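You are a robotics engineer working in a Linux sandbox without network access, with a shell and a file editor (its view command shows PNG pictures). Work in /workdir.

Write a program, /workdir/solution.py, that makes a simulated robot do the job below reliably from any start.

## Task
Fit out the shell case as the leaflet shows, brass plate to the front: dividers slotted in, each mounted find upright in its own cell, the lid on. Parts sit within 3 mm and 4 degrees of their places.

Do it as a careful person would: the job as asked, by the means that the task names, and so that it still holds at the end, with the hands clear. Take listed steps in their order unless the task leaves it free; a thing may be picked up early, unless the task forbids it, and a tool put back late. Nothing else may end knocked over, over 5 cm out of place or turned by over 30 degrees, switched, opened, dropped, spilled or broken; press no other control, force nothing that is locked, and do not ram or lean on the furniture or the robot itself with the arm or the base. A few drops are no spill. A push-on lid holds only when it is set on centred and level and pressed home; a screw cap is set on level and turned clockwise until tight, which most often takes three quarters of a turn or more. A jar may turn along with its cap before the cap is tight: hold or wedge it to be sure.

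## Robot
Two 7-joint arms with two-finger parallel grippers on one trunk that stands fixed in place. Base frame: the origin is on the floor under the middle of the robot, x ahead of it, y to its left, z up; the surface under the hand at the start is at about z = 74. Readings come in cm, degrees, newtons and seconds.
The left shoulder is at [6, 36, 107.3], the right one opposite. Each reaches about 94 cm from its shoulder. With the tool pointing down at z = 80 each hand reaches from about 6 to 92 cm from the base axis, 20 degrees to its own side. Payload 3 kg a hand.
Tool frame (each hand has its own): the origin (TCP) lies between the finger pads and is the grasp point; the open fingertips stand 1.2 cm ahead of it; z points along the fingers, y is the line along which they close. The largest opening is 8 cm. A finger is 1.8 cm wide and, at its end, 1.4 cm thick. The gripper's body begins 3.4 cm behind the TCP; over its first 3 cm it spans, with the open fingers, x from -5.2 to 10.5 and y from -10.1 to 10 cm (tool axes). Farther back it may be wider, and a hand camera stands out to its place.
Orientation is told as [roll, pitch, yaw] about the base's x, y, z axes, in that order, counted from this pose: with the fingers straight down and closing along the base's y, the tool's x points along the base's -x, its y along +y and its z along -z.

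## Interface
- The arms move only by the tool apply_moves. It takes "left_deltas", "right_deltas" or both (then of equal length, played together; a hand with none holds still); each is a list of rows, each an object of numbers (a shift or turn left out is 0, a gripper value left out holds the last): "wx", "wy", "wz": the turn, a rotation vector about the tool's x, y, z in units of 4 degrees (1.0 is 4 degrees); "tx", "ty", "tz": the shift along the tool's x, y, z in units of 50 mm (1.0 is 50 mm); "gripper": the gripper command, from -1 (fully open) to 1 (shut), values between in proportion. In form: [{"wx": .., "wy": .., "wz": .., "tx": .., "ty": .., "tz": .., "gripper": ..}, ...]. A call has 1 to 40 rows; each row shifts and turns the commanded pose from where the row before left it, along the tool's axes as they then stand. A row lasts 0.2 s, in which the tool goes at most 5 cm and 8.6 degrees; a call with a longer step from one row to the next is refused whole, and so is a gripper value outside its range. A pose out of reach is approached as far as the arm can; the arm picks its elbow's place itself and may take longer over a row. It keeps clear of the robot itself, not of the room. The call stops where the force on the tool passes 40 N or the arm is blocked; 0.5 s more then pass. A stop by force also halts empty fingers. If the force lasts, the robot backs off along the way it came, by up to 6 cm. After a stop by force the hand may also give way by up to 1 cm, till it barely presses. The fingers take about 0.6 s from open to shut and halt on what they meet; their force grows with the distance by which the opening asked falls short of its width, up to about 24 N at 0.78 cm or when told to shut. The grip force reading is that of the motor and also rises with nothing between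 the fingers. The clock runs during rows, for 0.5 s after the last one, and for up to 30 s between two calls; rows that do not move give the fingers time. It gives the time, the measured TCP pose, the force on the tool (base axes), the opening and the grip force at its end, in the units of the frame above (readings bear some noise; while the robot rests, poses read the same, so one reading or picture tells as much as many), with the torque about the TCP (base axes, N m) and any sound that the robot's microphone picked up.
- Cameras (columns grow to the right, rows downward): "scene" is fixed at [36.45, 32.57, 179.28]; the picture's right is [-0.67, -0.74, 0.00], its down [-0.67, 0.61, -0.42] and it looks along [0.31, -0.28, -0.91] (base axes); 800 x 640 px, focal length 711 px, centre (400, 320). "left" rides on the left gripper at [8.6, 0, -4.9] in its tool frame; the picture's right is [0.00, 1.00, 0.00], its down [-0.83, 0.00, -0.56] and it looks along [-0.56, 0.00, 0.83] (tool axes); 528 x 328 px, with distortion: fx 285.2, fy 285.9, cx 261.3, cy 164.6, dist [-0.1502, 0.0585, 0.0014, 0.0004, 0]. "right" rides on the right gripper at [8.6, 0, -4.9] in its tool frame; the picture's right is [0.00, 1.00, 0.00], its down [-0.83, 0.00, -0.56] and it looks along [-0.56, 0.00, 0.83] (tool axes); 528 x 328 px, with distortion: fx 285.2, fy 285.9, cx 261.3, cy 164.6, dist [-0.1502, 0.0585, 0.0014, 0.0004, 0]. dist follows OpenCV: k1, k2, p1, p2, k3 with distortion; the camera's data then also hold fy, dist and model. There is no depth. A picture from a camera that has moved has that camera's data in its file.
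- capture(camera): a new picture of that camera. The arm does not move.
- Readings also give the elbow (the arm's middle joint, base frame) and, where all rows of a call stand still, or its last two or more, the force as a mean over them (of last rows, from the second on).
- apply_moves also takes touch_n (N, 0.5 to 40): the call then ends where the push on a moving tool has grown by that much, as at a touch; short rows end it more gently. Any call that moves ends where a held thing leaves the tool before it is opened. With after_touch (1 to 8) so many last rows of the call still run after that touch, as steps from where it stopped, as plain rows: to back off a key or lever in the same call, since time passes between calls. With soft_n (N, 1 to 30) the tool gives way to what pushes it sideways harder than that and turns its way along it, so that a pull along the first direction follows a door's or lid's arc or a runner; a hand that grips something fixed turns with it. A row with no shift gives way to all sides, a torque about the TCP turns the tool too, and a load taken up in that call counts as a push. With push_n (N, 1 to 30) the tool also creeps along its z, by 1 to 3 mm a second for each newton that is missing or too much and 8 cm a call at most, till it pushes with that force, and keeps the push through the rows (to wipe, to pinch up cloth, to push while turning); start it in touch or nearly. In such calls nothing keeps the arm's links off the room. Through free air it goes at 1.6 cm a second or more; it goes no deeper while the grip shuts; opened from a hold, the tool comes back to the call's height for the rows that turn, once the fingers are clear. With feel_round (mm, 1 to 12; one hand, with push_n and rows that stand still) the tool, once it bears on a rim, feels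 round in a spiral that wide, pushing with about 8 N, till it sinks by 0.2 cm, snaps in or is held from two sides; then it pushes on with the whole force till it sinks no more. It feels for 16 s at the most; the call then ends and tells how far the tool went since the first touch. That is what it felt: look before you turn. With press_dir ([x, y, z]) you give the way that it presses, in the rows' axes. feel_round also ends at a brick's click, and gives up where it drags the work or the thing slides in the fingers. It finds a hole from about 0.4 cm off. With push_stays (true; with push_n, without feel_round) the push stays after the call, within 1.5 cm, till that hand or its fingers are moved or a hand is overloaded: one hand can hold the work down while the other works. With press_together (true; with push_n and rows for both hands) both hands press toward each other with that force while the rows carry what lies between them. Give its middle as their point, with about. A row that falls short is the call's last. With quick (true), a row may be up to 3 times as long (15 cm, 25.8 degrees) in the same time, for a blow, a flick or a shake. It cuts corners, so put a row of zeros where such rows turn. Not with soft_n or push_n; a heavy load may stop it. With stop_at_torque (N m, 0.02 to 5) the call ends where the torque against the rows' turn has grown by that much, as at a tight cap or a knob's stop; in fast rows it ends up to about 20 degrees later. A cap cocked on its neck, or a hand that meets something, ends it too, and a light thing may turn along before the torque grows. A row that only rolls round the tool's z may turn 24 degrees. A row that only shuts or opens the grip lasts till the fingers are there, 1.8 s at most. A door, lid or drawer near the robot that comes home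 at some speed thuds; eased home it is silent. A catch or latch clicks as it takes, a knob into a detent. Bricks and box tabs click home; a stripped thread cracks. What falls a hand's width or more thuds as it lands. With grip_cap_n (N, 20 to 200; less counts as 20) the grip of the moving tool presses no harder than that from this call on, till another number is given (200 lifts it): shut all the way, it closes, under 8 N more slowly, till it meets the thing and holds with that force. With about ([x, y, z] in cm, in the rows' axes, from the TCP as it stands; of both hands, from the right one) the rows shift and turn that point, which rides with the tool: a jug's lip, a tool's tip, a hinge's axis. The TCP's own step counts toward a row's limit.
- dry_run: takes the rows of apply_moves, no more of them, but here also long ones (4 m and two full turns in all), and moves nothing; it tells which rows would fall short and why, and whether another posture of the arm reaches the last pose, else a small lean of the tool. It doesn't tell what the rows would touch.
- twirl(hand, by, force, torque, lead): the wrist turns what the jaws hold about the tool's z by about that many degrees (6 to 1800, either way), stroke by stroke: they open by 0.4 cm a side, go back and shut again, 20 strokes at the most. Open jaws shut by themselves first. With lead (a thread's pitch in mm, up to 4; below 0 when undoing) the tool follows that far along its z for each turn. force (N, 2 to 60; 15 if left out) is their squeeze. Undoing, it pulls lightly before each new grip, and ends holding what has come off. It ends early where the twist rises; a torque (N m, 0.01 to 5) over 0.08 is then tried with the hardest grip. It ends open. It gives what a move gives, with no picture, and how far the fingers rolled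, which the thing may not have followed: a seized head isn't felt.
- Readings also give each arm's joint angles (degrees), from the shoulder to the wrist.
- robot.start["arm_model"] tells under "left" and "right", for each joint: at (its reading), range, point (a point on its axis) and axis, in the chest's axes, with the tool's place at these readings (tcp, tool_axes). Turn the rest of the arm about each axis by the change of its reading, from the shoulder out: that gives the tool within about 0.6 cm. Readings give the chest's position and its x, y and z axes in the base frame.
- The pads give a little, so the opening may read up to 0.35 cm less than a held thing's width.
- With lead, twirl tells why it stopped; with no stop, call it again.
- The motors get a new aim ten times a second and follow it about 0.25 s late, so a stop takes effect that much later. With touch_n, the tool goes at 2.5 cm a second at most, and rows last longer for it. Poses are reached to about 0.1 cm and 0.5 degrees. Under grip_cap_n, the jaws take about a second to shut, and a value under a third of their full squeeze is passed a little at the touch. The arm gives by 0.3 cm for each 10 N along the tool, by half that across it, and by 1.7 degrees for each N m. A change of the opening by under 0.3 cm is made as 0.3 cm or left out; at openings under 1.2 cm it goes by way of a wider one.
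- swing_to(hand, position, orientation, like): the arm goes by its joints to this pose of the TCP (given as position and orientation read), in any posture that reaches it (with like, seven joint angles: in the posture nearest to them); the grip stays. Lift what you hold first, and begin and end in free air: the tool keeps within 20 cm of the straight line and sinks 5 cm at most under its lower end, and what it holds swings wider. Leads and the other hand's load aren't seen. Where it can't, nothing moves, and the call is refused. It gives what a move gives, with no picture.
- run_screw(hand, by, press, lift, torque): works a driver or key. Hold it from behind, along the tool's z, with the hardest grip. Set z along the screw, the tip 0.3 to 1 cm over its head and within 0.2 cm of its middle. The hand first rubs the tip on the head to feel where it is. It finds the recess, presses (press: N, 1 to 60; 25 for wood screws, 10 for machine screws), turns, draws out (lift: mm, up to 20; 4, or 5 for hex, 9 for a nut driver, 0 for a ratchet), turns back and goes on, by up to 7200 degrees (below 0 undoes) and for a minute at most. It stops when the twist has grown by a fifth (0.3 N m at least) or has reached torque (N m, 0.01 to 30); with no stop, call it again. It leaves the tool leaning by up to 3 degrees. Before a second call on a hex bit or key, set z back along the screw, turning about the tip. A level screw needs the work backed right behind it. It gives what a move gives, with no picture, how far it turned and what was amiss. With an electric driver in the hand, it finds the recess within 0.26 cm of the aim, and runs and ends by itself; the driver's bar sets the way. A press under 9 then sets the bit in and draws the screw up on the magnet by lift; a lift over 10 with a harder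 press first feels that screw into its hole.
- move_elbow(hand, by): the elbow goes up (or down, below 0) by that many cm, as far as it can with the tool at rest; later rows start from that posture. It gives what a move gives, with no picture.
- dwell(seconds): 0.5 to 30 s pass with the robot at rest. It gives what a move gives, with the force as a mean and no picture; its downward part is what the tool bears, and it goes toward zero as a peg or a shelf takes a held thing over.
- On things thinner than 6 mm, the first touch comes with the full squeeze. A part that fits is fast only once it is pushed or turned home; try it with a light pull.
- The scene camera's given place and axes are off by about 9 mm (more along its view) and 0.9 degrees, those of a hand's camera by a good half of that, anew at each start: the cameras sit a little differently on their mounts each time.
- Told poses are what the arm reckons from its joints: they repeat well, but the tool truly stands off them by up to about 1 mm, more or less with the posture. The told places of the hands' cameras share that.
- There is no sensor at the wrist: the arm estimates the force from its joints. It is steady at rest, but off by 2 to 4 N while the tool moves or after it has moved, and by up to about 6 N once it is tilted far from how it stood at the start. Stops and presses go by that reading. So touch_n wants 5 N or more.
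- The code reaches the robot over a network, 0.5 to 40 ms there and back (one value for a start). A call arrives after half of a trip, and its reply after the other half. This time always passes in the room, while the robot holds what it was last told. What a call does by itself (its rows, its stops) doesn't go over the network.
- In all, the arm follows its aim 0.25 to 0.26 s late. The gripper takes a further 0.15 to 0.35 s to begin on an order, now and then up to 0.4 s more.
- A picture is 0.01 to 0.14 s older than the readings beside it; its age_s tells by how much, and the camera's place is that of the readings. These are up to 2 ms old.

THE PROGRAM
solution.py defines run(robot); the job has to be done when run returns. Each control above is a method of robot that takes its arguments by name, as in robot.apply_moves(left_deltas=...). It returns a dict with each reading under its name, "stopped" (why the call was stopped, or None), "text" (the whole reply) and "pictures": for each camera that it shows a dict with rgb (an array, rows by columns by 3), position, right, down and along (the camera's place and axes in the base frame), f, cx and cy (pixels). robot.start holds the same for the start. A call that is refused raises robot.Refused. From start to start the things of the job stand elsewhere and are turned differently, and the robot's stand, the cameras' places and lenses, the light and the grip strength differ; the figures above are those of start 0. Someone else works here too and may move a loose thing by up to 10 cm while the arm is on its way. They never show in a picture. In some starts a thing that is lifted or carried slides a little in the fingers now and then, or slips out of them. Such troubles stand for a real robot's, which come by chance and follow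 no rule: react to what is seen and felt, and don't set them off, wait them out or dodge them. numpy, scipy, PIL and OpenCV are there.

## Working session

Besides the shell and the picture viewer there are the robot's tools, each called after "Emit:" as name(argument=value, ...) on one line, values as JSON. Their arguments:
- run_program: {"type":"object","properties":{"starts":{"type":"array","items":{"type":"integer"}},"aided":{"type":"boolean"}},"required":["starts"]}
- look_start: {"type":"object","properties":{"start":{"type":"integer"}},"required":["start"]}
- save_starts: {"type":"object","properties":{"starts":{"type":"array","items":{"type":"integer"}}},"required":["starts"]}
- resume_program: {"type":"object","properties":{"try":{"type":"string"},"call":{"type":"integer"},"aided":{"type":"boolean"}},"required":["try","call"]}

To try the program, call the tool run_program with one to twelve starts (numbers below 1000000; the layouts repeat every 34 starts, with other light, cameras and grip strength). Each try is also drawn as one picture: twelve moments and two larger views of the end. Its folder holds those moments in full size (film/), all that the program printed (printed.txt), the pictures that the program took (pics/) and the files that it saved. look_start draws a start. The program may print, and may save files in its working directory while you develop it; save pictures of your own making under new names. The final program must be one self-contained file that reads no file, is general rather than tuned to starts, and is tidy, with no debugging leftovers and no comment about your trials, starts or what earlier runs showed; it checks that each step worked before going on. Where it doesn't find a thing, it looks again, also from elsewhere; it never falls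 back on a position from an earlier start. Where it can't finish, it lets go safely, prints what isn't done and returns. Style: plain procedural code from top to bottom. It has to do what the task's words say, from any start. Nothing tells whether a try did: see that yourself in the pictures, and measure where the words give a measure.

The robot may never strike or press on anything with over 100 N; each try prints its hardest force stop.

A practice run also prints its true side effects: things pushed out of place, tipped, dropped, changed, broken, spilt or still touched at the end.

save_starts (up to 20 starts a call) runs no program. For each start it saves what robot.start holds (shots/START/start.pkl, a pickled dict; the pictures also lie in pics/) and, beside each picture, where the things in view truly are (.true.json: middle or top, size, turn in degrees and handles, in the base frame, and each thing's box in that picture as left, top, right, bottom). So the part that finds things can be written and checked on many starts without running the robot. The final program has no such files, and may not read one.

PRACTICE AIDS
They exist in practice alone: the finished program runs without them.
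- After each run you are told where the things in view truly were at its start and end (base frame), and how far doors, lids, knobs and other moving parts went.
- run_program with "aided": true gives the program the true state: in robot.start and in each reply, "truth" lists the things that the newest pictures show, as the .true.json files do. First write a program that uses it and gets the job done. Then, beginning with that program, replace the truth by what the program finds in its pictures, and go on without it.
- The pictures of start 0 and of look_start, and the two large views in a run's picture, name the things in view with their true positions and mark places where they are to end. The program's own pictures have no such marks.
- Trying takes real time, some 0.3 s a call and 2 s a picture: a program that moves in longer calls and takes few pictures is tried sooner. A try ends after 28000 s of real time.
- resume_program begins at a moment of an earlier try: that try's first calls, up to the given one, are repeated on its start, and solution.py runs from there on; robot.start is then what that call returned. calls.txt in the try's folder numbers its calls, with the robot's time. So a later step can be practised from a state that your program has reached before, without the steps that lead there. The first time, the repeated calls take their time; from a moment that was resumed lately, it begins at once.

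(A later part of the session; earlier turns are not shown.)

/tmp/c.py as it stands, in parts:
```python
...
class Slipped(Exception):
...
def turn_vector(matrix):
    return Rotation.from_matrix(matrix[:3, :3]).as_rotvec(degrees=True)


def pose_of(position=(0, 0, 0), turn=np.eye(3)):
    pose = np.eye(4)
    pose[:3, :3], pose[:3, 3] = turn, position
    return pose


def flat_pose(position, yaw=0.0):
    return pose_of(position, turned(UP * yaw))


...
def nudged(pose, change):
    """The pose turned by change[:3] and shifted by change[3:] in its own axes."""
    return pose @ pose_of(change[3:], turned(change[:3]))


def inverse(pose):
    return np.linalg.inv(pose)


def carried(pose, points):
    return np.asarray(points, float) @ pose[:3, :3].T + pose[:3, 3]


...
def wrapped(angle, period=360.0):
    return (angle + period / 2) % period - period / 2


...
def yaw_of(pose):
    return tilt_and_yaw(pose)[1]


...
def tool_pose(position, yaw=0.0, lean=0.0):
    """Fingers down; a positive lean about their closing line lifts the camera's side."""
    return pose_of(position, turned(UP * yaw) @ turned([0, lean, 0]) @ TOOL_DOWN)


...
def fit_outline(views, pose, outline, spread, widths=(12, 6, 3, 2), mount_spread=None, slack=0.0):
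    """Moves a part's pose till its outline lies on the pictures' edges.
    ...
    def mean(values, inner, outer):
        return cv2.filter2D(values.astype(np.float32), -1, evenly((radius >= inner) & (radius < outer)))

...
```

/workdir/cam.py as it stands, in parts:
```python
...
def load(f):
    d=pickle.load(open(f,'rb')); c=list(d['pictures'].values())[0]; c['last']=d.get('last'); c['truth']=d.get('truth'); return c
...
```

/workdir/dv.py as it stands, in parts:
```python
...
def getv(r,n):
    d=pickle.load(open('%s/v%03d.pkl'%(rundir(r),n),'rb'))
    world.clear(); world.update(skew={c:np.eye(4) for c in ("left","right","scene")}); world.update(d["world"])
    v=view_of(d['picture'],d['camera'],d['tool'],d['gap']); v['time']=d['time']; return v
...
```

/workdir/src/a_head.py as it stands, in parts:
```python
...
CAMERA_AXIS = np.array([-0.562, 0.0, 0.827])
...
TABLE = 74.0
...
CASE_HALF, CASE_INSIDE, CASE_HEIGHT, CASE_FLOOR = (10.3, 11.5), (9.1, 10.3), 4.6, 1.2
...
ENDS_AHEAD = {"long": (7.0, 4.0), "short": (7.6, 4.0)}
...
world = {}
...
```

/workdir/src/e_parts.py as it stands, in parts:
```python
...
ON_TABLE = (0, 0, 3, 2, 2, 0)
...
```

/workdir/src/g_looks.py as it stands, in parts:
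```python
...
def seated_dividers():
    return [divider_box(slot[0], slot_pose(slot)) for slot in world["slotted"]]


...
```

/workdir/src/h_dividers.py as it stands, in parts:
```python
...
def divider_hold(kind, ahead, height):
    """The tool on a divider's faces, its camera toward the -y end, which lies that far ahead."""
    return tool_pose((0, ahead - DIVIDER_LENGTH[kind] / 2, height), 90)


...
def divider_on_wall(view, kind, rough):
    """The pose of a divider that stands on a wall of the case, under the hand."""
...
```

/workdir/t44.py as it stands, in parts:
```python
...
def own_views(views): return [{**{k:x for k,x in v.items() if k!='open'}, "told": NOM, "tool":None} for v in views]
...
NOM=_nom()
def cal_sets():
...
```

```bash
cd /workdir && cat > t46.py <<'EOF'
import t44,re
from t44 import *
t44.NOM=pose_of((8.6,0,-4.96), np.array([(0,1,0), np.cross(CAMERA_AXIS,(0,1,0)), CAMERA_AXIS]).T/1.0)
t44.NOM[:3,:3]=Rotation.from_matrix(t44.NOM[:3,:3]).as_matrix(); print(t44.NOM)
t44.PADT,t44.PADZ=1.02,1.02
sets=[s for s in cal_sets() if s[4][5]<5]+[('runs/058_start123','right',list(range(12,17)),0.9,np.array([-0.17,0.21,-0.71,0.08,0.2,0.94]),flat_pose((73.81,4.22,74),0.88))]
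out=[]
for r,hand,ns,share,mount,case in sets:
    views=[getv(r,n) for n in ns]; world['mount'][hand]=mount.copy(); c0=case
    for it in range(4):
        _,s,_=fit_outline(own_views(views),np.eye(4),finger_outline,np.zeros(6),(14,6,3,2) if it==0 else (2,),(0,0,0,.5,.5,.5))
        if it==0: d=world['mount'][hand]-mount
        case,sh,_=fit_outline(views,case,empty_case_outline if it else case_outline,ON_TABLE,(2,1.5) if it else (6,3),(.6,.6,.6,0,0,0))
    def err(c): return (c[0,3]-73.8, wrapped(c[1,3]-4.5,5), yaw_of(c))
    out.append((*d[3:],share,sh,*err(c0),*err(case)))
    if r.endswith('123') or sh<0.9: print(r,hand,np.array(out[-1]),world['mount'][hand])
out=np.array(out); print(np.median(out,0)); print(out.std(0))
EOF
python3 t46.py
```

```text
nominal [[0.0004, -0.827, -0.5623, 8.5943], [1.0, 0.0004, 0.0002, 0.0201], [0.0001, -0.5623, 0.827, -4.9577], [0.0, 0.0, 0.0, 1.0]] [0.05 0.05 0.03]
[[ 0.   -0.83 -0.56  8.6 ]
 [ 1.    0.    0.    0.  ]
 [ 0.   -0.56  0.83 -4.96]
 [ 0.    0.    0.    1.  ]]
runs/054_start100 left [-0.01  0.   -0.19  0.94  0.68  5.02 -0.01  0.12  4.86  0.08 -1.  ] [ 0.75 -0.45  0.67 -0.1  -1.09  0.79]
runs/054_start103 right [-0.02 -0.18  0.09  0.97  0.86  5.13 -0.16  0.12  5.1  -0.15  0.42] [-0.09  0.43 -1.06 -0.23  0.14  0.61]
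runs/055_start110 left [ 0.07  0.01 -0.12  0.96  0.88 -0.08  0.14  0.52 -0.07  0.18  0.34] [ 0.14 -0.19  0.44 -0.3  -0.07 -0.02]
runs/055_start111 left [ 0.06 -0.06 -0.13  0.97  0.83 -0.04 -0.17  0.18 -0.1  -0.2   0.07] [-0.23 -0.04  0.26  0.84 -0.09 -0.74]
runs/055_start113 left [-0.07 -0.06 -0.14  0.95  0.82  0.14 -0.01 -0.19  0.14  0.07 -0.01] [-0.62 -0.09 -0.36 -0.21 -0.59  0.1 ]
runs/055_start115 left [-0.01 -0.03 -0.13  0.98  0.86 -0.01  0.11  0.07 -0.05  0.13  0.12] [-0.04 -0.1  -0.48 -0.2  -0.41 -0.46]
runs/055_start116 left [ 0.03 -0.01 -0.14  0.97  0.88 -0.08  0.06  0.22 -0.1   0.11  0.17] [ 0.11  0.01  0.3  -0.15 -0.23  0.28]
runs/055_start119 right [ 0.04 -0.11 -0.06  0.98  0.89 -0.01 -0.03  0.07 -0.01 -0.04  0.09] [-0.4  -0.27 -0.01  0.36 -0.69 -0.2 ]
runs/056_start100 left [-0.02 -0.   -0.19  0.93  0.72  5.02  0.    0.07  4.9   0.08 -0.64] [ 0.64 -0.27  0.4  -0.16 -1.09  0.79]
runs/056_start100 right [-0.02 -0.1  -0.07  0.98  0.89  5.02  0.1  -0.08  4.99  0.11  0.  ] [-0.23  0.51  0.09  0.07  0.22  1.13]
runs/056_start103 right [-0.   -0.19  0.09  0.98  0.85  5.12 -0.18  0.04  5.07 -0.13  0.4 ] [-0.06  0.44 -1.07 -0.23  0.14  0.6 ]
runs/056_start113 left [-0.05 -0.06 -0.14  0.95  0.83  0.13 -0.01 -0.21  0.13  0.07 -0.07] [-0.61 -0.11 -0.33 -0.2  -0.58  0.1 ]
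runs/056_start115 left [ 0.01 -0.03 -0.14  0.96  0.86 -0.01  0.08  0.17 -0.04  0.14  0.11] [-0.04 -0.16 -0.46 -0.19 -0.41 -0.46]
runs/056_start118 left [-0.   -0.05 -0.12  0.99  0.88 -0.01  0.06  0.04 -0.04  0.09  0.11] [-0.35  0.17  0.4  -0.49 -0.21 -0.35]
runs/058_start120 left [-0.03 -0.07 -0.1   0.98  0.88  0.09  0.05 -0.03  0.11  0.1   0.19] [-0.28 -0.11 -0.53 -0.13 -0.55 -0.28]
runs/058_start122 left [ 0.03 -0.05 -0.1   0.98  0.87  0.06  0.04  0.1   0.01  0.03  0.04] [-0.25  0.29  0.8   0.2  -0.5   0.82]
runs/058_start122 right [-0.02 -0.19  0.03  0.94  0.8   0.06  0.03  0.14  0.07  0.04  0.31] [-0.62  0.2  -0.59  0.66 -0.35  0.97]
runs/058_start123 right [ 0.22 -0.06 -0.01  0.9   0.87  0.01 -0.28  0.88 -0.03 -0.27  0.86] [-0.25 -0.32 -0.91  0.36  0.15  0.89]
[ 0.   -0.06 -0.07  0.98  0.92  0.    0.03  0.07 -0.02  0.03  0.09]
[0.04 0.04 0.05 0.02 0.06 1.86 0.08 0.17 1.84 0.09 0.26]
```

```bash
cd /workdir && cat > t47.py <<'EOF'
import t44,re,io,contextlib
from t44 import *
t44.NOM=pose_of((8.6,0,-4.96), Rotation.from_matrix(np.array([(0,1,0), np.cross(CAMERA_AXIS,(0,1,0)), CAMERA_AXIS]).T).as_matrix())
t44.PADT,t44.PADZ=1.04,1.08
sets=[s for s in cal_sets() if s[4][5]<5]+[('runs/058_start123','right',list(range(12,17)),0.9,np.array([-0.17,0.21,-0.71,0.08,0.2,0.94]),flat_pose((73.81,4.22,74),0.88))]
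res=[];D=[]
for r,hand,ns,share,mount,case in sets:
    if '056' in r: continue
    views=[getv(r,n) for n in ns]; ms=[mount]
    for spread in ((0,0,0,.5,.5,.5),(0,0,.5,.5,.5,.5),(.3,.3,.5,.5,.5,.5)):
        world['mount'][hand]=mount.copy()
        fit_outline(own_views(views),np.eye(4),finger_outline,np.zeros(6),(14,6,3,2),spread); ms.append(world['mount'][hand].copy())
    D.append(np.r_[(ms[1]-mount)[3:],ms[3]-mount])
    txt=open(r+'/printed.txt').read()
    for blk in txt.split('\ndivider (')[1:]:
        kind=blk.split("'")[1]; m=re.search(r'held (\d+) .*float64',blk)
        if not m or hand not in blk.split('\n')[0]: continue
        v=getv(r,int(m.group(1))); v['n']=0; row=[]
        hold=divider_hold(kind,ENDS_AHEAD[kind][0],2.2)
        rough=v['tool']@inverse(tool_pose((0,*hold[1:3,3]),90)); rough=flat_pose((*rough[:2,3],TABLE+CASE_HEIGHT),yaw_of(rough))
        for mm in ms:
            world['mount'][hand]=mm; v['pose']=nudged(v['told'],mm)
            with contextlib.redirect_stdout(io.StringIO()): p=inverse(rough)@divider_on_wall(v,kind,rough)
            g=carried(p,(0,hold[1,3],0))
            row+= [g[0], yaw_of(p)]
        res.append(row)
        if r.endswith('123'): print(np.array(row))
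res=np.array(res); print(len(res)); print(res.mean(0)); print(res.std(0)); print(np.abs(res).max(0)); print(np.median(D,0),np.std(D,0))
EOF
python3 t47.py
```

```text
nominal [[0.0004, -0.827, -0.5623, 8.5943], [1.0, 0.0004, 0.0002, 0.0201], [0.0001, -0.5623, 0.827, -4.9577], [0.0, 0.0, 0.0, 1.0]] [0.05 0.05 0.03]
[-0.14  0.04 -0.07  1.15 -0.08  1.12 -0.07  1.11]
77
[ 0.01  0.   -0.    0.01 -0.    0.01 -0.    0.01]
[0.07 0.23 0.06 0.26 0.06 0.25 0.06 0.25]
[0.19 0.62 0.12 1.15 0.13 1.12 0.13 1.11]
[ 0.   -0.12 -0.05  0.04  0.    0.02  0.   -0.11 -0.06] [0.05 0.04 0.05 0.01 0.02 0.08 0.05 0.04 0.05]
```

```bash
cd /workdir && cat > t48.py <<'EOF'
import t44,re
from t44 import *
NOM=pose_of((8.6,0,-4.96), Rotation.from_matrix(np.array([(0,1,0), np.cross(CAMERA_AXIS,(0,1,0)), CAMERA_AXIS]).T).as_matrix())
X=[];Y=[];R=[]
for r in sorted(glob.glob('runs/058_*')):
    txt=open(r+'/printed.txt').read()
    if 'MARK slotted' not in txt: continue
    ns=[int(n) for n in re.findall(r'CELL \D+(\d+)',txt.split('MARK slotted')[1].split('MARK placed')[0])]
    rows=[]
    for n in ns:
        v=getv(r,n); v['screens']=seated_dividers(); c0=world['case']
        p=fit_outline([v],c0,case_outline,(0,0,.5,.5,.5,0),(10,5,3,2))[0]
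        mid=carried(inverse(c0),(*v['pose'][:2,3],74)); 
        d=(v['tool']@NOM-v['told'])[:3,3]
        rows.append((v['camera']=='left',*(carried(p,mid)-carried(flat_pose((65,4,74)),mid))[:2],*d[:2],*p[:2,3]))
        R.append(turn_vector(inverse(v['tool']@NOM)@v['told']))
    rows=np.array(rows)
    for a,b in zip(rows,rows[1:]):
        if a[0]==b[0]: X.append(b[3:5]-a[3:5]); Y.append(b[5:7]-a[5:7])
X=np.array(X).ravel();Y=np.array(Y).ravel(); k=np.abs(Y)<0.3
print(len(X),X.std(),Y[k].std(),np.polyfit(X[k],Y[k],1), (Y+X)[k].std(), np.std(R,0))
EOF
python3 t48.py; python3 - <<'EOF'
import pickle
d=pickle.load(open('/workdir/runs/058_start120/v070.pkl','rb')); print({k:v for k,v in d['picture'].items() if k!='rgb'}); print(d['tool'])
EOF
```

```text
nominal [[0.0004, -0.827, -0.5623, 8.5943], [1.0, 0.0004, 0.0002, 0.0201], [0.0001, -0.5623, 0.827, -4.9577], [0.0, 0.0, 0.0, 1.0]] [0.05 0.05 0.03]
78 0.030561554284804636 0.06698460295263492 [-0.41  0.01] 0.06822527376876089 [0.05 0.05 0.05]
{'position': array([ 71.61, -10.81,  88.93]), 'right': array([ 8.649e-01,  5.019e-01, -3.000e-04]), 'down': array([ 0.4902, -0.8448,  0.2147]), 'along': array([ 0.1075, -0.1859, -0.9767]), 'f': 285.2, 'cx': 261.3, 'cy': 164.6, 'fy': 285.9, 'dist': array([-0.1502,  0.0585,  0.0014,  0.0004,  0.    ]), 'model': 'radial', 'age_s': 0.03}
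[[-4.62778410e-01  8.66282752e-01 -1.88123196e-01  7.45688873e+01]
 [ 8.04936068e-01  4.99543481e-01  3.20209676e-01 -1.61474172e+01]
 [ 3.71367836e-01 -3.24102037e-03 -9.28480170e-01  8.11600000e+01]
 [ 0.00000000e+00  0.00000000e+00  0.00000000e+00  1.00000000e+00]]
```

```bash
cd /workdir && cat > t49.py <<'EOF'
from dv import *
NOM=pose_of((8.6,0,-4.96), Rotation.from_matrix(np.array([(0,1,0), np.cross(CAMERA_AXIS,(0,1,0)), CAMERA_AXIS]).T).as_matrix())
for r in sorted(glob.glob('runs/058_*'))[:5]:
    D={'left':[],'right':[]}
    for f in sorted(glob.glob(r+'/v*.pkl')):
        v=getv(r,int(f[-7:-4]))
        if v['tool'] is None: continue
        d=(v['tool']@NOM-v['told'])[:3,3]; D[v['camera']].append((*d,*(d@v['tool'][:3,:3])))
    for h in D: print(r[-3:],h,np.round(np.mean(D[h],0),3).tolist(),np.round(np.std(D[h],0),3).tolist())
EOF
python3 t49.py
```

```text
120 left [-0.054, -0.008, -0.002, 0.018, -0.014, 0.005] [0.02, 0.018, 0.016, 0.038, 0.041, 0.017]
120 right [-0.052, -0.01, 0.02, 0.027, 0.002, -0.019] [0.019, 0.018, 0.017, 0.039, 0.035, 0.02]
121 left [-0.02, -0.051, -0.009, -0.004, -0.037, 0.01] [0.018, 0.018, 0.015, 0.04, 0.025, 0.016]
121 right [-0.028, -0.055, 0.018, 0.019, -0.028, -0.017] [0.017, 0.017, 0.016, 0.034, 0.045, 0.018]
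122 left [-0.074, 0.001, -0.041, 0.036, -0.017, 0.046] [0.02, 0.02, 0.016, 0.038, 0.05, 0.02]
122 right [-0.081, 0.004, 0.001, 0.004, 0.022, -0.001] [0.02, 0.018, 0.013, 0.066, 0.046, 0.021]
123 left [0.011, 0.072, -0.019, 0.017, 0.043, 0.017] [0.018, 0.013, 0.015, 0.047, 0.038, 0.014]
123 right [0.015, 0.067, 0.017, -0.006, -0.031, -0.019] [0.019, 0.019, 0.018, 0.029, 0.059, 0.019]
124 left [0.002, -0.051, -0.003, -0.016, -0.028, -0.001] [0.019, 0.02, 0.016, 0.034, 0.032, 0.017]
124 right [-0.007, -0.054, 0.02, 0.008, -0.022, -0.022] [0.02, 0.019, 0.014, 0.033, 0.043, 0.019]
```

```bash
cd /workdir; wc -l src/*.py; cat src/a_head.py src/b_geom.py src/c_motion.py
```

```text
   107 src/a_head.py
    85 src/b_geom.py
   168 src/c_motion.py
   178 src/d_vision.py
    92 src/dbg.py
   204 src/e_parts.py
   220 src/f_survey.py
   278 src/g_looks.py
   352 src/h_dividers.py
   380 src/i_finds.py
   114 src/j_lid.py
    90 src/k_main.py
  2268 total
"""Fits out the shell case: long dividers, short dividers, nine mounted finds, lid.

Lengths are in cm and angles in degrees. A pose is a 4 x 4 matrix in the base frame. A part's
origin is the middle of its underside; the case's x axis points away from its brass plate.
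"""
from contextlib import suppress
from itertools import product

import cv2
import numpy as np
from scipy import ndimage
from scipy.optimize import linprog
from scipy.spatial.transform import Rotation

# The robot.
SHOULDER = {"left": np.array([6.0, 36.0, 107.3]), "right": np.array([6.0, -36.0, 107.3])}
SIDE = {"left": 1, "right": -1}
OTHER = {"left": "right", "right": "left"}
ARM_LENGTH = 71.9
WRIST_BACK, WRIST_ASIDE = 20.7, 8.8
WRIST_MIDDLE, WRIST_SWING = 45.0, 147.0
ELBOW_OUT = 51.0
FINGERTIP, FINGER_HALF, FINGER_THICK = 1.2, 0.88, 1.57
MAX_GAP = 8.0
CAMERA_PLACE = np.array([8.6, 0.0, -4.9])
CAMERA_AXIS = np.array([-0.562, 0.0, 0.827])
TOOL_DOWN = np.diag([-1.0, 1.0, -1.0])
UP = np.array([0.0, 0.0, 1.0])
TOUCH, JAM = 6.0, 12.0

# The parts.
TABLE = 74.0
CLEAR = TABLE + 10
BOARD_HALF, BOARD_THICK = (17.0, 13.0), 0.8
HOLDERS_AHEAD, HOLDERS_ASIDE, HOLDER_HALF = (9.8, 14.6), 6.5, (0.9, 1.55, 0.7)
CASE_HALF, CASE_INSIDE, CASE_HEIGHT, CASE_FLOOR = (10.3, 11.5), (9.1, 10.3), 4.6, 1.2
CASE_DEPTH = CASE_HEIGHT - CASE_FLOOR
CELL_PITCH, CELL_HALF = (6.2, 7.0), (2.9, 3.3)
LABEL_AHEAD, LABEL_HALF = 2.3, (0.44, 2.9)
DIVIDER_LENGTH = {"long": 21.3, "short": 18.9}
DIVIDER_THICK, DIVIDER_HEIGHT = 0.4, 2.6
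NOTCHES = {"long": (3.5, 2.0), "short": (3.1, 0.6)}
MOUNT_RADIUS, MOUNT_HEIGHT, SHELL_TOP = 1.9, 1.2, 2.4
LID_LIP, LID_TOP, LID_FRAME, KNOB_TOP = 0.6, 1.4, 1.9, 3.4
FELT, BRASS, CELL_LIGHT = np.array([170.0, 157.0, 122.0]), (0.47, 0.37, 0.16), 130.0

# The leaflet's plan: where the dividers stand, and the finds from the far left to the near right.
SLOTS = [("long", (3.1, 0.0), 0.0), ("long", (-3.1, 0.0), 0.0), ("short", (0.0, 3.5), 90.0), ("short", (0.0, -3.5), 90.0)]
FINDS = ["pink scallop", "green sea glass", "white sand dollar",
         "brown cockle", "orange starfish", "purple scallop",
         "blue sea glass", "beige whelk", "yellow cockle"]

# Per find: the shell's red, green and blue share and brightness; the dark share near it and farther out.
FIND_LOOKS = {"pink scallop": (0.447, 0.288, 0.265, 1.14, 0.07, 0),
              "green sea glass": (0.257, 0.444, 0.299, 0.77, 0.50, 0),
              "white sand dollar": (0.347, 0.341, 0.313, 1.30, 0.13, 0),
              "brown cockle": (0.463, 0.323, 0.214, 0.70, 0.29, 0),
              "orange starfish": (0.499, 0.330, 0.171, 1.25, 0.25, 0),
              "purple scallop": (0.357, 0.268, 0.374, 0.72, 0.11, 0),
              "blue sea glass": (0.208, 0.331, 0.461, 0.90, 0.55, 0),
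              "beige whelk": (0.399, 0.338, 0.261, 1.03, 0.58, 0),
              "yellow cockle": (0.452, 0.387, 0.161, 1.07, 0.25, 0)}
LOOKS_SPREAD, LOOKS_MOST = (0.018, 0.01, 0.018, 0.18, 0.12, 0.12), (99, 99, 99, 6, 5, 5)

# The shells, turned as in the leaflet: their rims (half or a fifth of a regular one), where ribs meet.
SHELL_RIM = {
    "green sea glass": ((0.06, -1.63), (0.9, -1.0), (1.25, -0.31), (1.12, 0.08), (-0.02, 1.31), (-0.45, 1.5),
                        (-0.89, 1.06), (-0.99, 0.4), (-0.75, -0.75), (-0.49, -1.43), (-0.26, -1.66)),
    "blue sea glass": ((0.25, -1.4), (0.72, -0.96), (1.09, 0.06), (1.11, 0.47), (0.68, 1.24), (-0.03, 1.66),
                       (-0.82, 0.99), (-1.05, 0.3), (-0.67, -0.56), (0.0, -1.29)),
    "beige whelk": ((0, -1.78), (0.65, -1.22), (0.72, -0.72), (0.1, 1.3), (-0.1, 1.3), (-0.72, -0.72), (-0.65, -1.22)),
    "cockle": ((1.44, 0), (1.33, 0.93), (0.84, 1.48), (0.34, 1.65), (0.11, 1.61), (-0.21, 1.63), (-0.43, 1.49),
               (-0.7, 1.44), (-0.84, 1.24), (-1.12, 1.08), (-1.2, 0.81), (-1.41, 0.57), (-1.39, 0.3), (-1.49, 0)),
    "scallop": ((1.7, 0), (1.68, 0.65), (1.25, 0.8), (0.9, 1.57), (0.5, 1.93), (0, 2.05), (-0.69, 1.88),
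                (-1.41, 1.18), (-1.62, 0.5), (-1.66, 0)),
    "orange starfish": ((1.75, -0.2), (1.75, 0.2), (0.93, 0.68)),
    "white sand dollar": ((1.67, 0), (1.59, 0.52), (1.35, 0.98), (0.98, 1.35))}
RIM_HEIGHT = 1.4
HINGE = {"scallop": 1.55, "cockle": 1.5}
FIVEFOLD = ("orange starfish", "white sand dollar")
PALE = ("beige whelk", "white sand dollar")
PETAL_ANGLE = 54.0

# How the work is done: the case's place, the TCP's height on a part, the fingertips' in a cell.
CASE_WORKS_AT, MOST_PULL, MAY_STAY = 65.0, 9.0, 4.0
SLIDE_STEP = 0.4
DIVIDER_GRIPS, DIVIDER_GAP, DIVIDER_CARRY = (2.2, 2.8), 1.8, TABLE + 8.6
ENDS_AHEAD = {"long": (7.0, 4.0), "short": (7.6, 4.0)}
LYING_GAP, HANDOVER = 3.6, (58.0, 0.0, 97.0)
KNOB_GRIP, KNOB_LEAN, LID_CARRY = 3.05, 22.0, TABLE + 10.2
FIND_GRIPS, FIND_GAP, FIND_SQUEEZE, FIND_CARRY = (1.45, 2.0), 4.8, 3.3, TABLE + 7.4
CELL_YAWS, SCALLOP_TWIST = (38, -38, 142, -142), 1.7
TIPS_IN_MIDDLE, TIPS_AT_WALL = 0.9, 1.6
FIND_OFF, FIND_OFF_LATER = (0.18, 2.6), (0.06, 0.6)

# What the program knows at the moment; run() fills it.
world = {}


class Trouble(Exception):
    """A step cannot be finished."""


class Slipped(Exception):
    """The carried part has left the fingers; tells the tool's pose at that moment."""


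# ---------------------------------------------------------------- geometry

def turned(vector):
    return Rotation.from_rotvec(vector, degrees=True).as_matrix()


def turn_vector(matrix):
    return Rotation.from_matrix(matrix[:3, :3]).as_rotvec(degrees=True)


def pose_of(position=(0, 0, 0), turn=np.eye(3)):
    pose = np.eye(4)
    pose[:3, :3], pose[:3, 3] = turn, position
    return pose


def flat_pose(position, yaw=0.0):
    return pose_of(position, turned(UP * yaw))


def shifted(pose, shift):
    return pose_of(shift) @ pose


def at_height(pose, z):
    return shifted(pose, UP * (z - pose[2, 3]))


def nudged(pose, change):
    """The pose turned by change[:3] and shifted by change[3:] in its own axes."""
    return pose @ pose_of(change[3:], turned(change[:3]))


def inverse(pose):
    return np.linalg.inv(pose)


def carried(pose, points):
    return np.asarray(points, float) @ pose[:3, :3].T + pose[:3, 3]


def unit(vectors):
    return vectors / np.maximum(np.linalg.norm(vectors, axis=-1, keepdims=True), 1e-9)


def wrapped(angle, period=360.0):
    return (angle + period / 2) % period - period / 2


def heading(vector):
    return np.degrees(np.arctan2(vector[1], vector[0]))


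def tilt_and_yaw(turn):
    """Splits a turn into a yaw followed by a tilt about a level axis."""
    axis = turn[:3, 2]
    tilt = unit(np.cross(UP, axis)) * np.degrees(np.arccos(np.clip(axis[2], -1, 1)))
    return tilt, heading(turned(-tilt) @ turn[:3, 0])


def tilt_of(pose):
    return np.degrees(np.arccos(np.clip(pose[2, 2], -1, 1)))


def yaw_of(pose):
    return tilt_and_yaw(pose)[1]


def apart(first, second):
    """Distance and angle between two poses."""
    step = inverse(first) @ second
    return np.linalg.norm(step[:3, 3]), np.linalg.norm(turn_vector(step))


def beyond_edge(pose, half, points):
    """How far points lie outside a rectangle, as seen from above; negative inside."""
    over = np.abs(carried(inverse(pose), points)[..., :2]) - half
    return np.linalg.norm(np.maximum(over, 0), axis=-1) + np.minimum(over.max(-1), 0)


def tool_pose(position, yaw=0.0, lean=0.0):
    """Fingers down; a positive lean about their closing line lifts the camera's side."""
    return pose_of(position, turned(UP * yaw) @ turned([0, lean, 0]) @ TOOL_DOWN)


# ---------------------------------------------------------------- moving the arms

def reading(hand, name):
    return world["reply"][f"{hand}_{name}"]


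def tool_now(hand):
    turn = Rotation.from_euler("xyz", reading(hand, "orientation"), degrees=True).as_matrix()
    return world["skew"][hand] @ pose_of(reading(hand, "position"), turn @ TOOL_DOWN)


def bearing(hand, position):
    return heading(np.asarray(position) - SHOULDER[hand])


def tool_angles(hand, pose):
    """Tilt and yaw of the tool, the yaw counted the way that the wrist can turn."""
    tilt, yaw = tilt_and_yaw(pose[:3, :3] @ TOOL_DOWN)
    middle = bearing(hand, pose[:3, 3]) - SIDE[hand] * WRIST_MIDDLE
    return tilt, middle + wrapped(yaw - middle)


def spare_reach(hand, pose):
    """How much arm is left at this pose; negative where the arm or the wrist falls short."""
    middle = bearing(hand, pose[:3, 3]) - SIDE[hand] * WRIST_MIDDLE
    if abs(tool_angles(hand, pose)[1] - middle) > WRIST_SWING:
        return -99.0
    axis = pose[:3, 2]
    flange = pose[:3, 3] - WRIST_BACK * axis - SHOULDER[hand]
    along = flange @ axis
    across = np.linalg.norm(flange - along * axis) - WRIST_ASIDE
    return ARM_LENGTH - np.hypot(along, across)


def way_between(hand, start, end, step, turn):
    """Evenly spaced poses from start (left out) to end; a lean turns along with the tool."""
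    (tilt0, yaw0), (tilt1, yaw1) = tool_angles(hand, start), tool_angles(hand, end)
    lean0, lean1 = tilt0 @ turned(UP * yaw0), tilt1 @ turned(UP * yaw1)
    shift = end[:3, 3] - start[:3, 3]
    angle = np.hypot(np.linalg.norm(lean1 - lean0), yaw1 - yaw0)
    count = int(np.ceil(max(np.linalg.norm(shift) / step, angle / turn, 1)))
    return [pose_of(start[:3, 3] + part * shift,
                    turned(UP * (yaw0 + part * (yaw1 - yaw0))) @ turned(lean0 + part * (lean1 - lean0)) @ TOOL_DOWN)
            for part in np.arange(1, count + 1) / count]


def send(hand, rows, **options):
    world["reply"] = world["robot"].apply_moves(**{f"{hand}_deltas": rows}, **options)
    return world["reply"]["stopped"]


def move(hand, *goals, step=4.0, turn=7.0, rest=1, **options):
    """Takes the tool through the goals in straight lines; tells whether it got to the last."""
    way = [world["aim"][hand]]
    for goal in goals:
        way += way_between(hand, way[-1], goal, step, turn)
    way += [way[-1]] * rest
    for first in range(0, len(way) - 1, 40):
        part = way[first:first + 41]
        steps = [inverse(a) @ b for a, b in zip(part, part[1:])]
        rows = [dict(zip(("wx", "wy", "wz", "tx", "ty", "tz"),
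                         np.r_[turn_vector(s) / 4, s[:3, 3] / 5].round(6).tolist())) for s in steps]
        stopped = send(hand, rows, **options)
        distance, angle = apart(part[-1], tool_now(hand))
        short = bool(stopped) or distance > 1.0 or angle > 3
        world["aim"][hand] = tool_now(hand) if short else part[-1]
        if world["holding"] == hand and reading(hand, "finger_gap") < world["empty gap"] + 0.15:
            world["holding"] = None
            dbg_slip(hand)
            raise Slipped(tool_now(hand))
        if short:
            return False
    return True


def settle(hand, goal, within=0.05, tries=4):
    """Corrects what the joints leave over at a goal."""
    for _ in range(tries):
        now = tool_now(hand)
        distance, angle = apart(now, goal)
        if distance < within and angle < 6 * within:
            return
        error = inverse(now) @ goal
        move(hand, nudged(world["aim"][hand], 0.6 * np.r_[turn_vector(error), error[:3, 3]]))


def set_gap(hand, gap, **options):
    send(hand, [{"gripper": float(1 - 2 * gap / MAX_GAP)}] * 3, **options)
    if world["holding"] == hand:
        world["holding"] = None
    return reading(hand, "finger_gap")


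def grasp(hand, gap=0.0, **options):
    """Closes the fingers toward a gap, on a part that is wider; gives the gap that they halt at."""
    width = set_gap(hand, gap, **options)
    world["holding"], world["empty gap"] = hand, gap
    if tool_now(hand)[2, 3] < CLEAR:
        world["gripped at"] = tool_now(hand)
    return width


def creep(hand, goal, step=0.3, turn=0.5):
    """Goes on in short steps, each making up for the last one's error; False at a touch."""
    planned = tool_now(hand)
    for target in way_between(hand, planned, goal, step, turn):
        error = inverse(tool_now(hand)) @ planned
        if error[2, 3] > 0.25:
            return False
        aim = nudged(world["aim"][hand] @ inverse(planned) @ target, 0.8 * np.r_[turn_vector(error), error[:3, 3]])
        if not move(hand, aim, touch_n=TOUCH):
            return False
        planned = target
    return True


def rise(hand, height, step=1.0):
    """Straight up to a height, if the hand is below it."""
    aim = world["aim"][hand]
    return aim[2, 3] >= height or move(hand, at_height(aim, height), step=step)


def park(hand):
    """Takes a hand out of the way, and its arm back to the posture that it began with."""
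    robot, place = world["robot"], (42.0, SIDE[hand] * 40.0, 100.0)
    if apart(world["aim"][hand], tool_pose(place))[0] > 2:
        rise(hand, CLEAR + 10, step=3)
        try:
            world["reply"] = robot.swing_to(hand=hand, position=list(place), orientation=[0, 0, 0],
                                            like=robot.start[f"{hand}_joint angles"])
            world["aim"][hand] = tool_now(hand)
            if world["reply"]["stopped"]: print("EVENT swing", hand, world["reply"]["stopped"])
        except robot.Refused as refusal:
            print("EVENT refused", hand, ps(tool_now(hand)), refusal)
            move(hand, tool_pose(place))


def within_reach(hand, pose, spare):
    """The pose, drawn toward the shoulder till so much of the arm is left."""
    back = unit((SHOULDER[hand] - pose[:3, 3]) * (1, 1, 0))
    for _ in range(60):
        if not -99 < spare_reach(hand, pose) < spare:
            break
        pose = shifted(pose, 0.7 * back)
    return pose


def travel(hand, goal, height=CLEAR, step=4.0):
    """Up, over and down to a goal, with the other hand out of the way."""
    park(OTHER[hand])
    if world["holding"] != hand and SIDE[hand] * reading(hand, "elbow")[1] > ELBOW_OUT:
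        park(hand)
    up, over = (at_height(pose, max(height, pose[2, 3])) for pose in (world["aim"][hand], goal))
    between = [within_reach(hand, pose, 0.4) for pose in way_between(hand, up, over, 0.98 * step, 6.8)[:-1]]
    return move(hand, up, *between, over, goal, step=step, rest=3)


def put_back(hand):
    """Sets what a hand holds down where it was gripped."""
    travel(hand, at_height(world["gripped at"], CLEAR), step=2)
    move(hand, shifted(world["gripped at"], -0.3 * UP), step=0.3, touch_n=TOUCH)
    set_gap(hand, reading(hand, "finger_gap") + 0.8)
    rise(hand, CLEAR)


def nearer_hand(point):
    return "left" if point[1] > 0 else "right"
```

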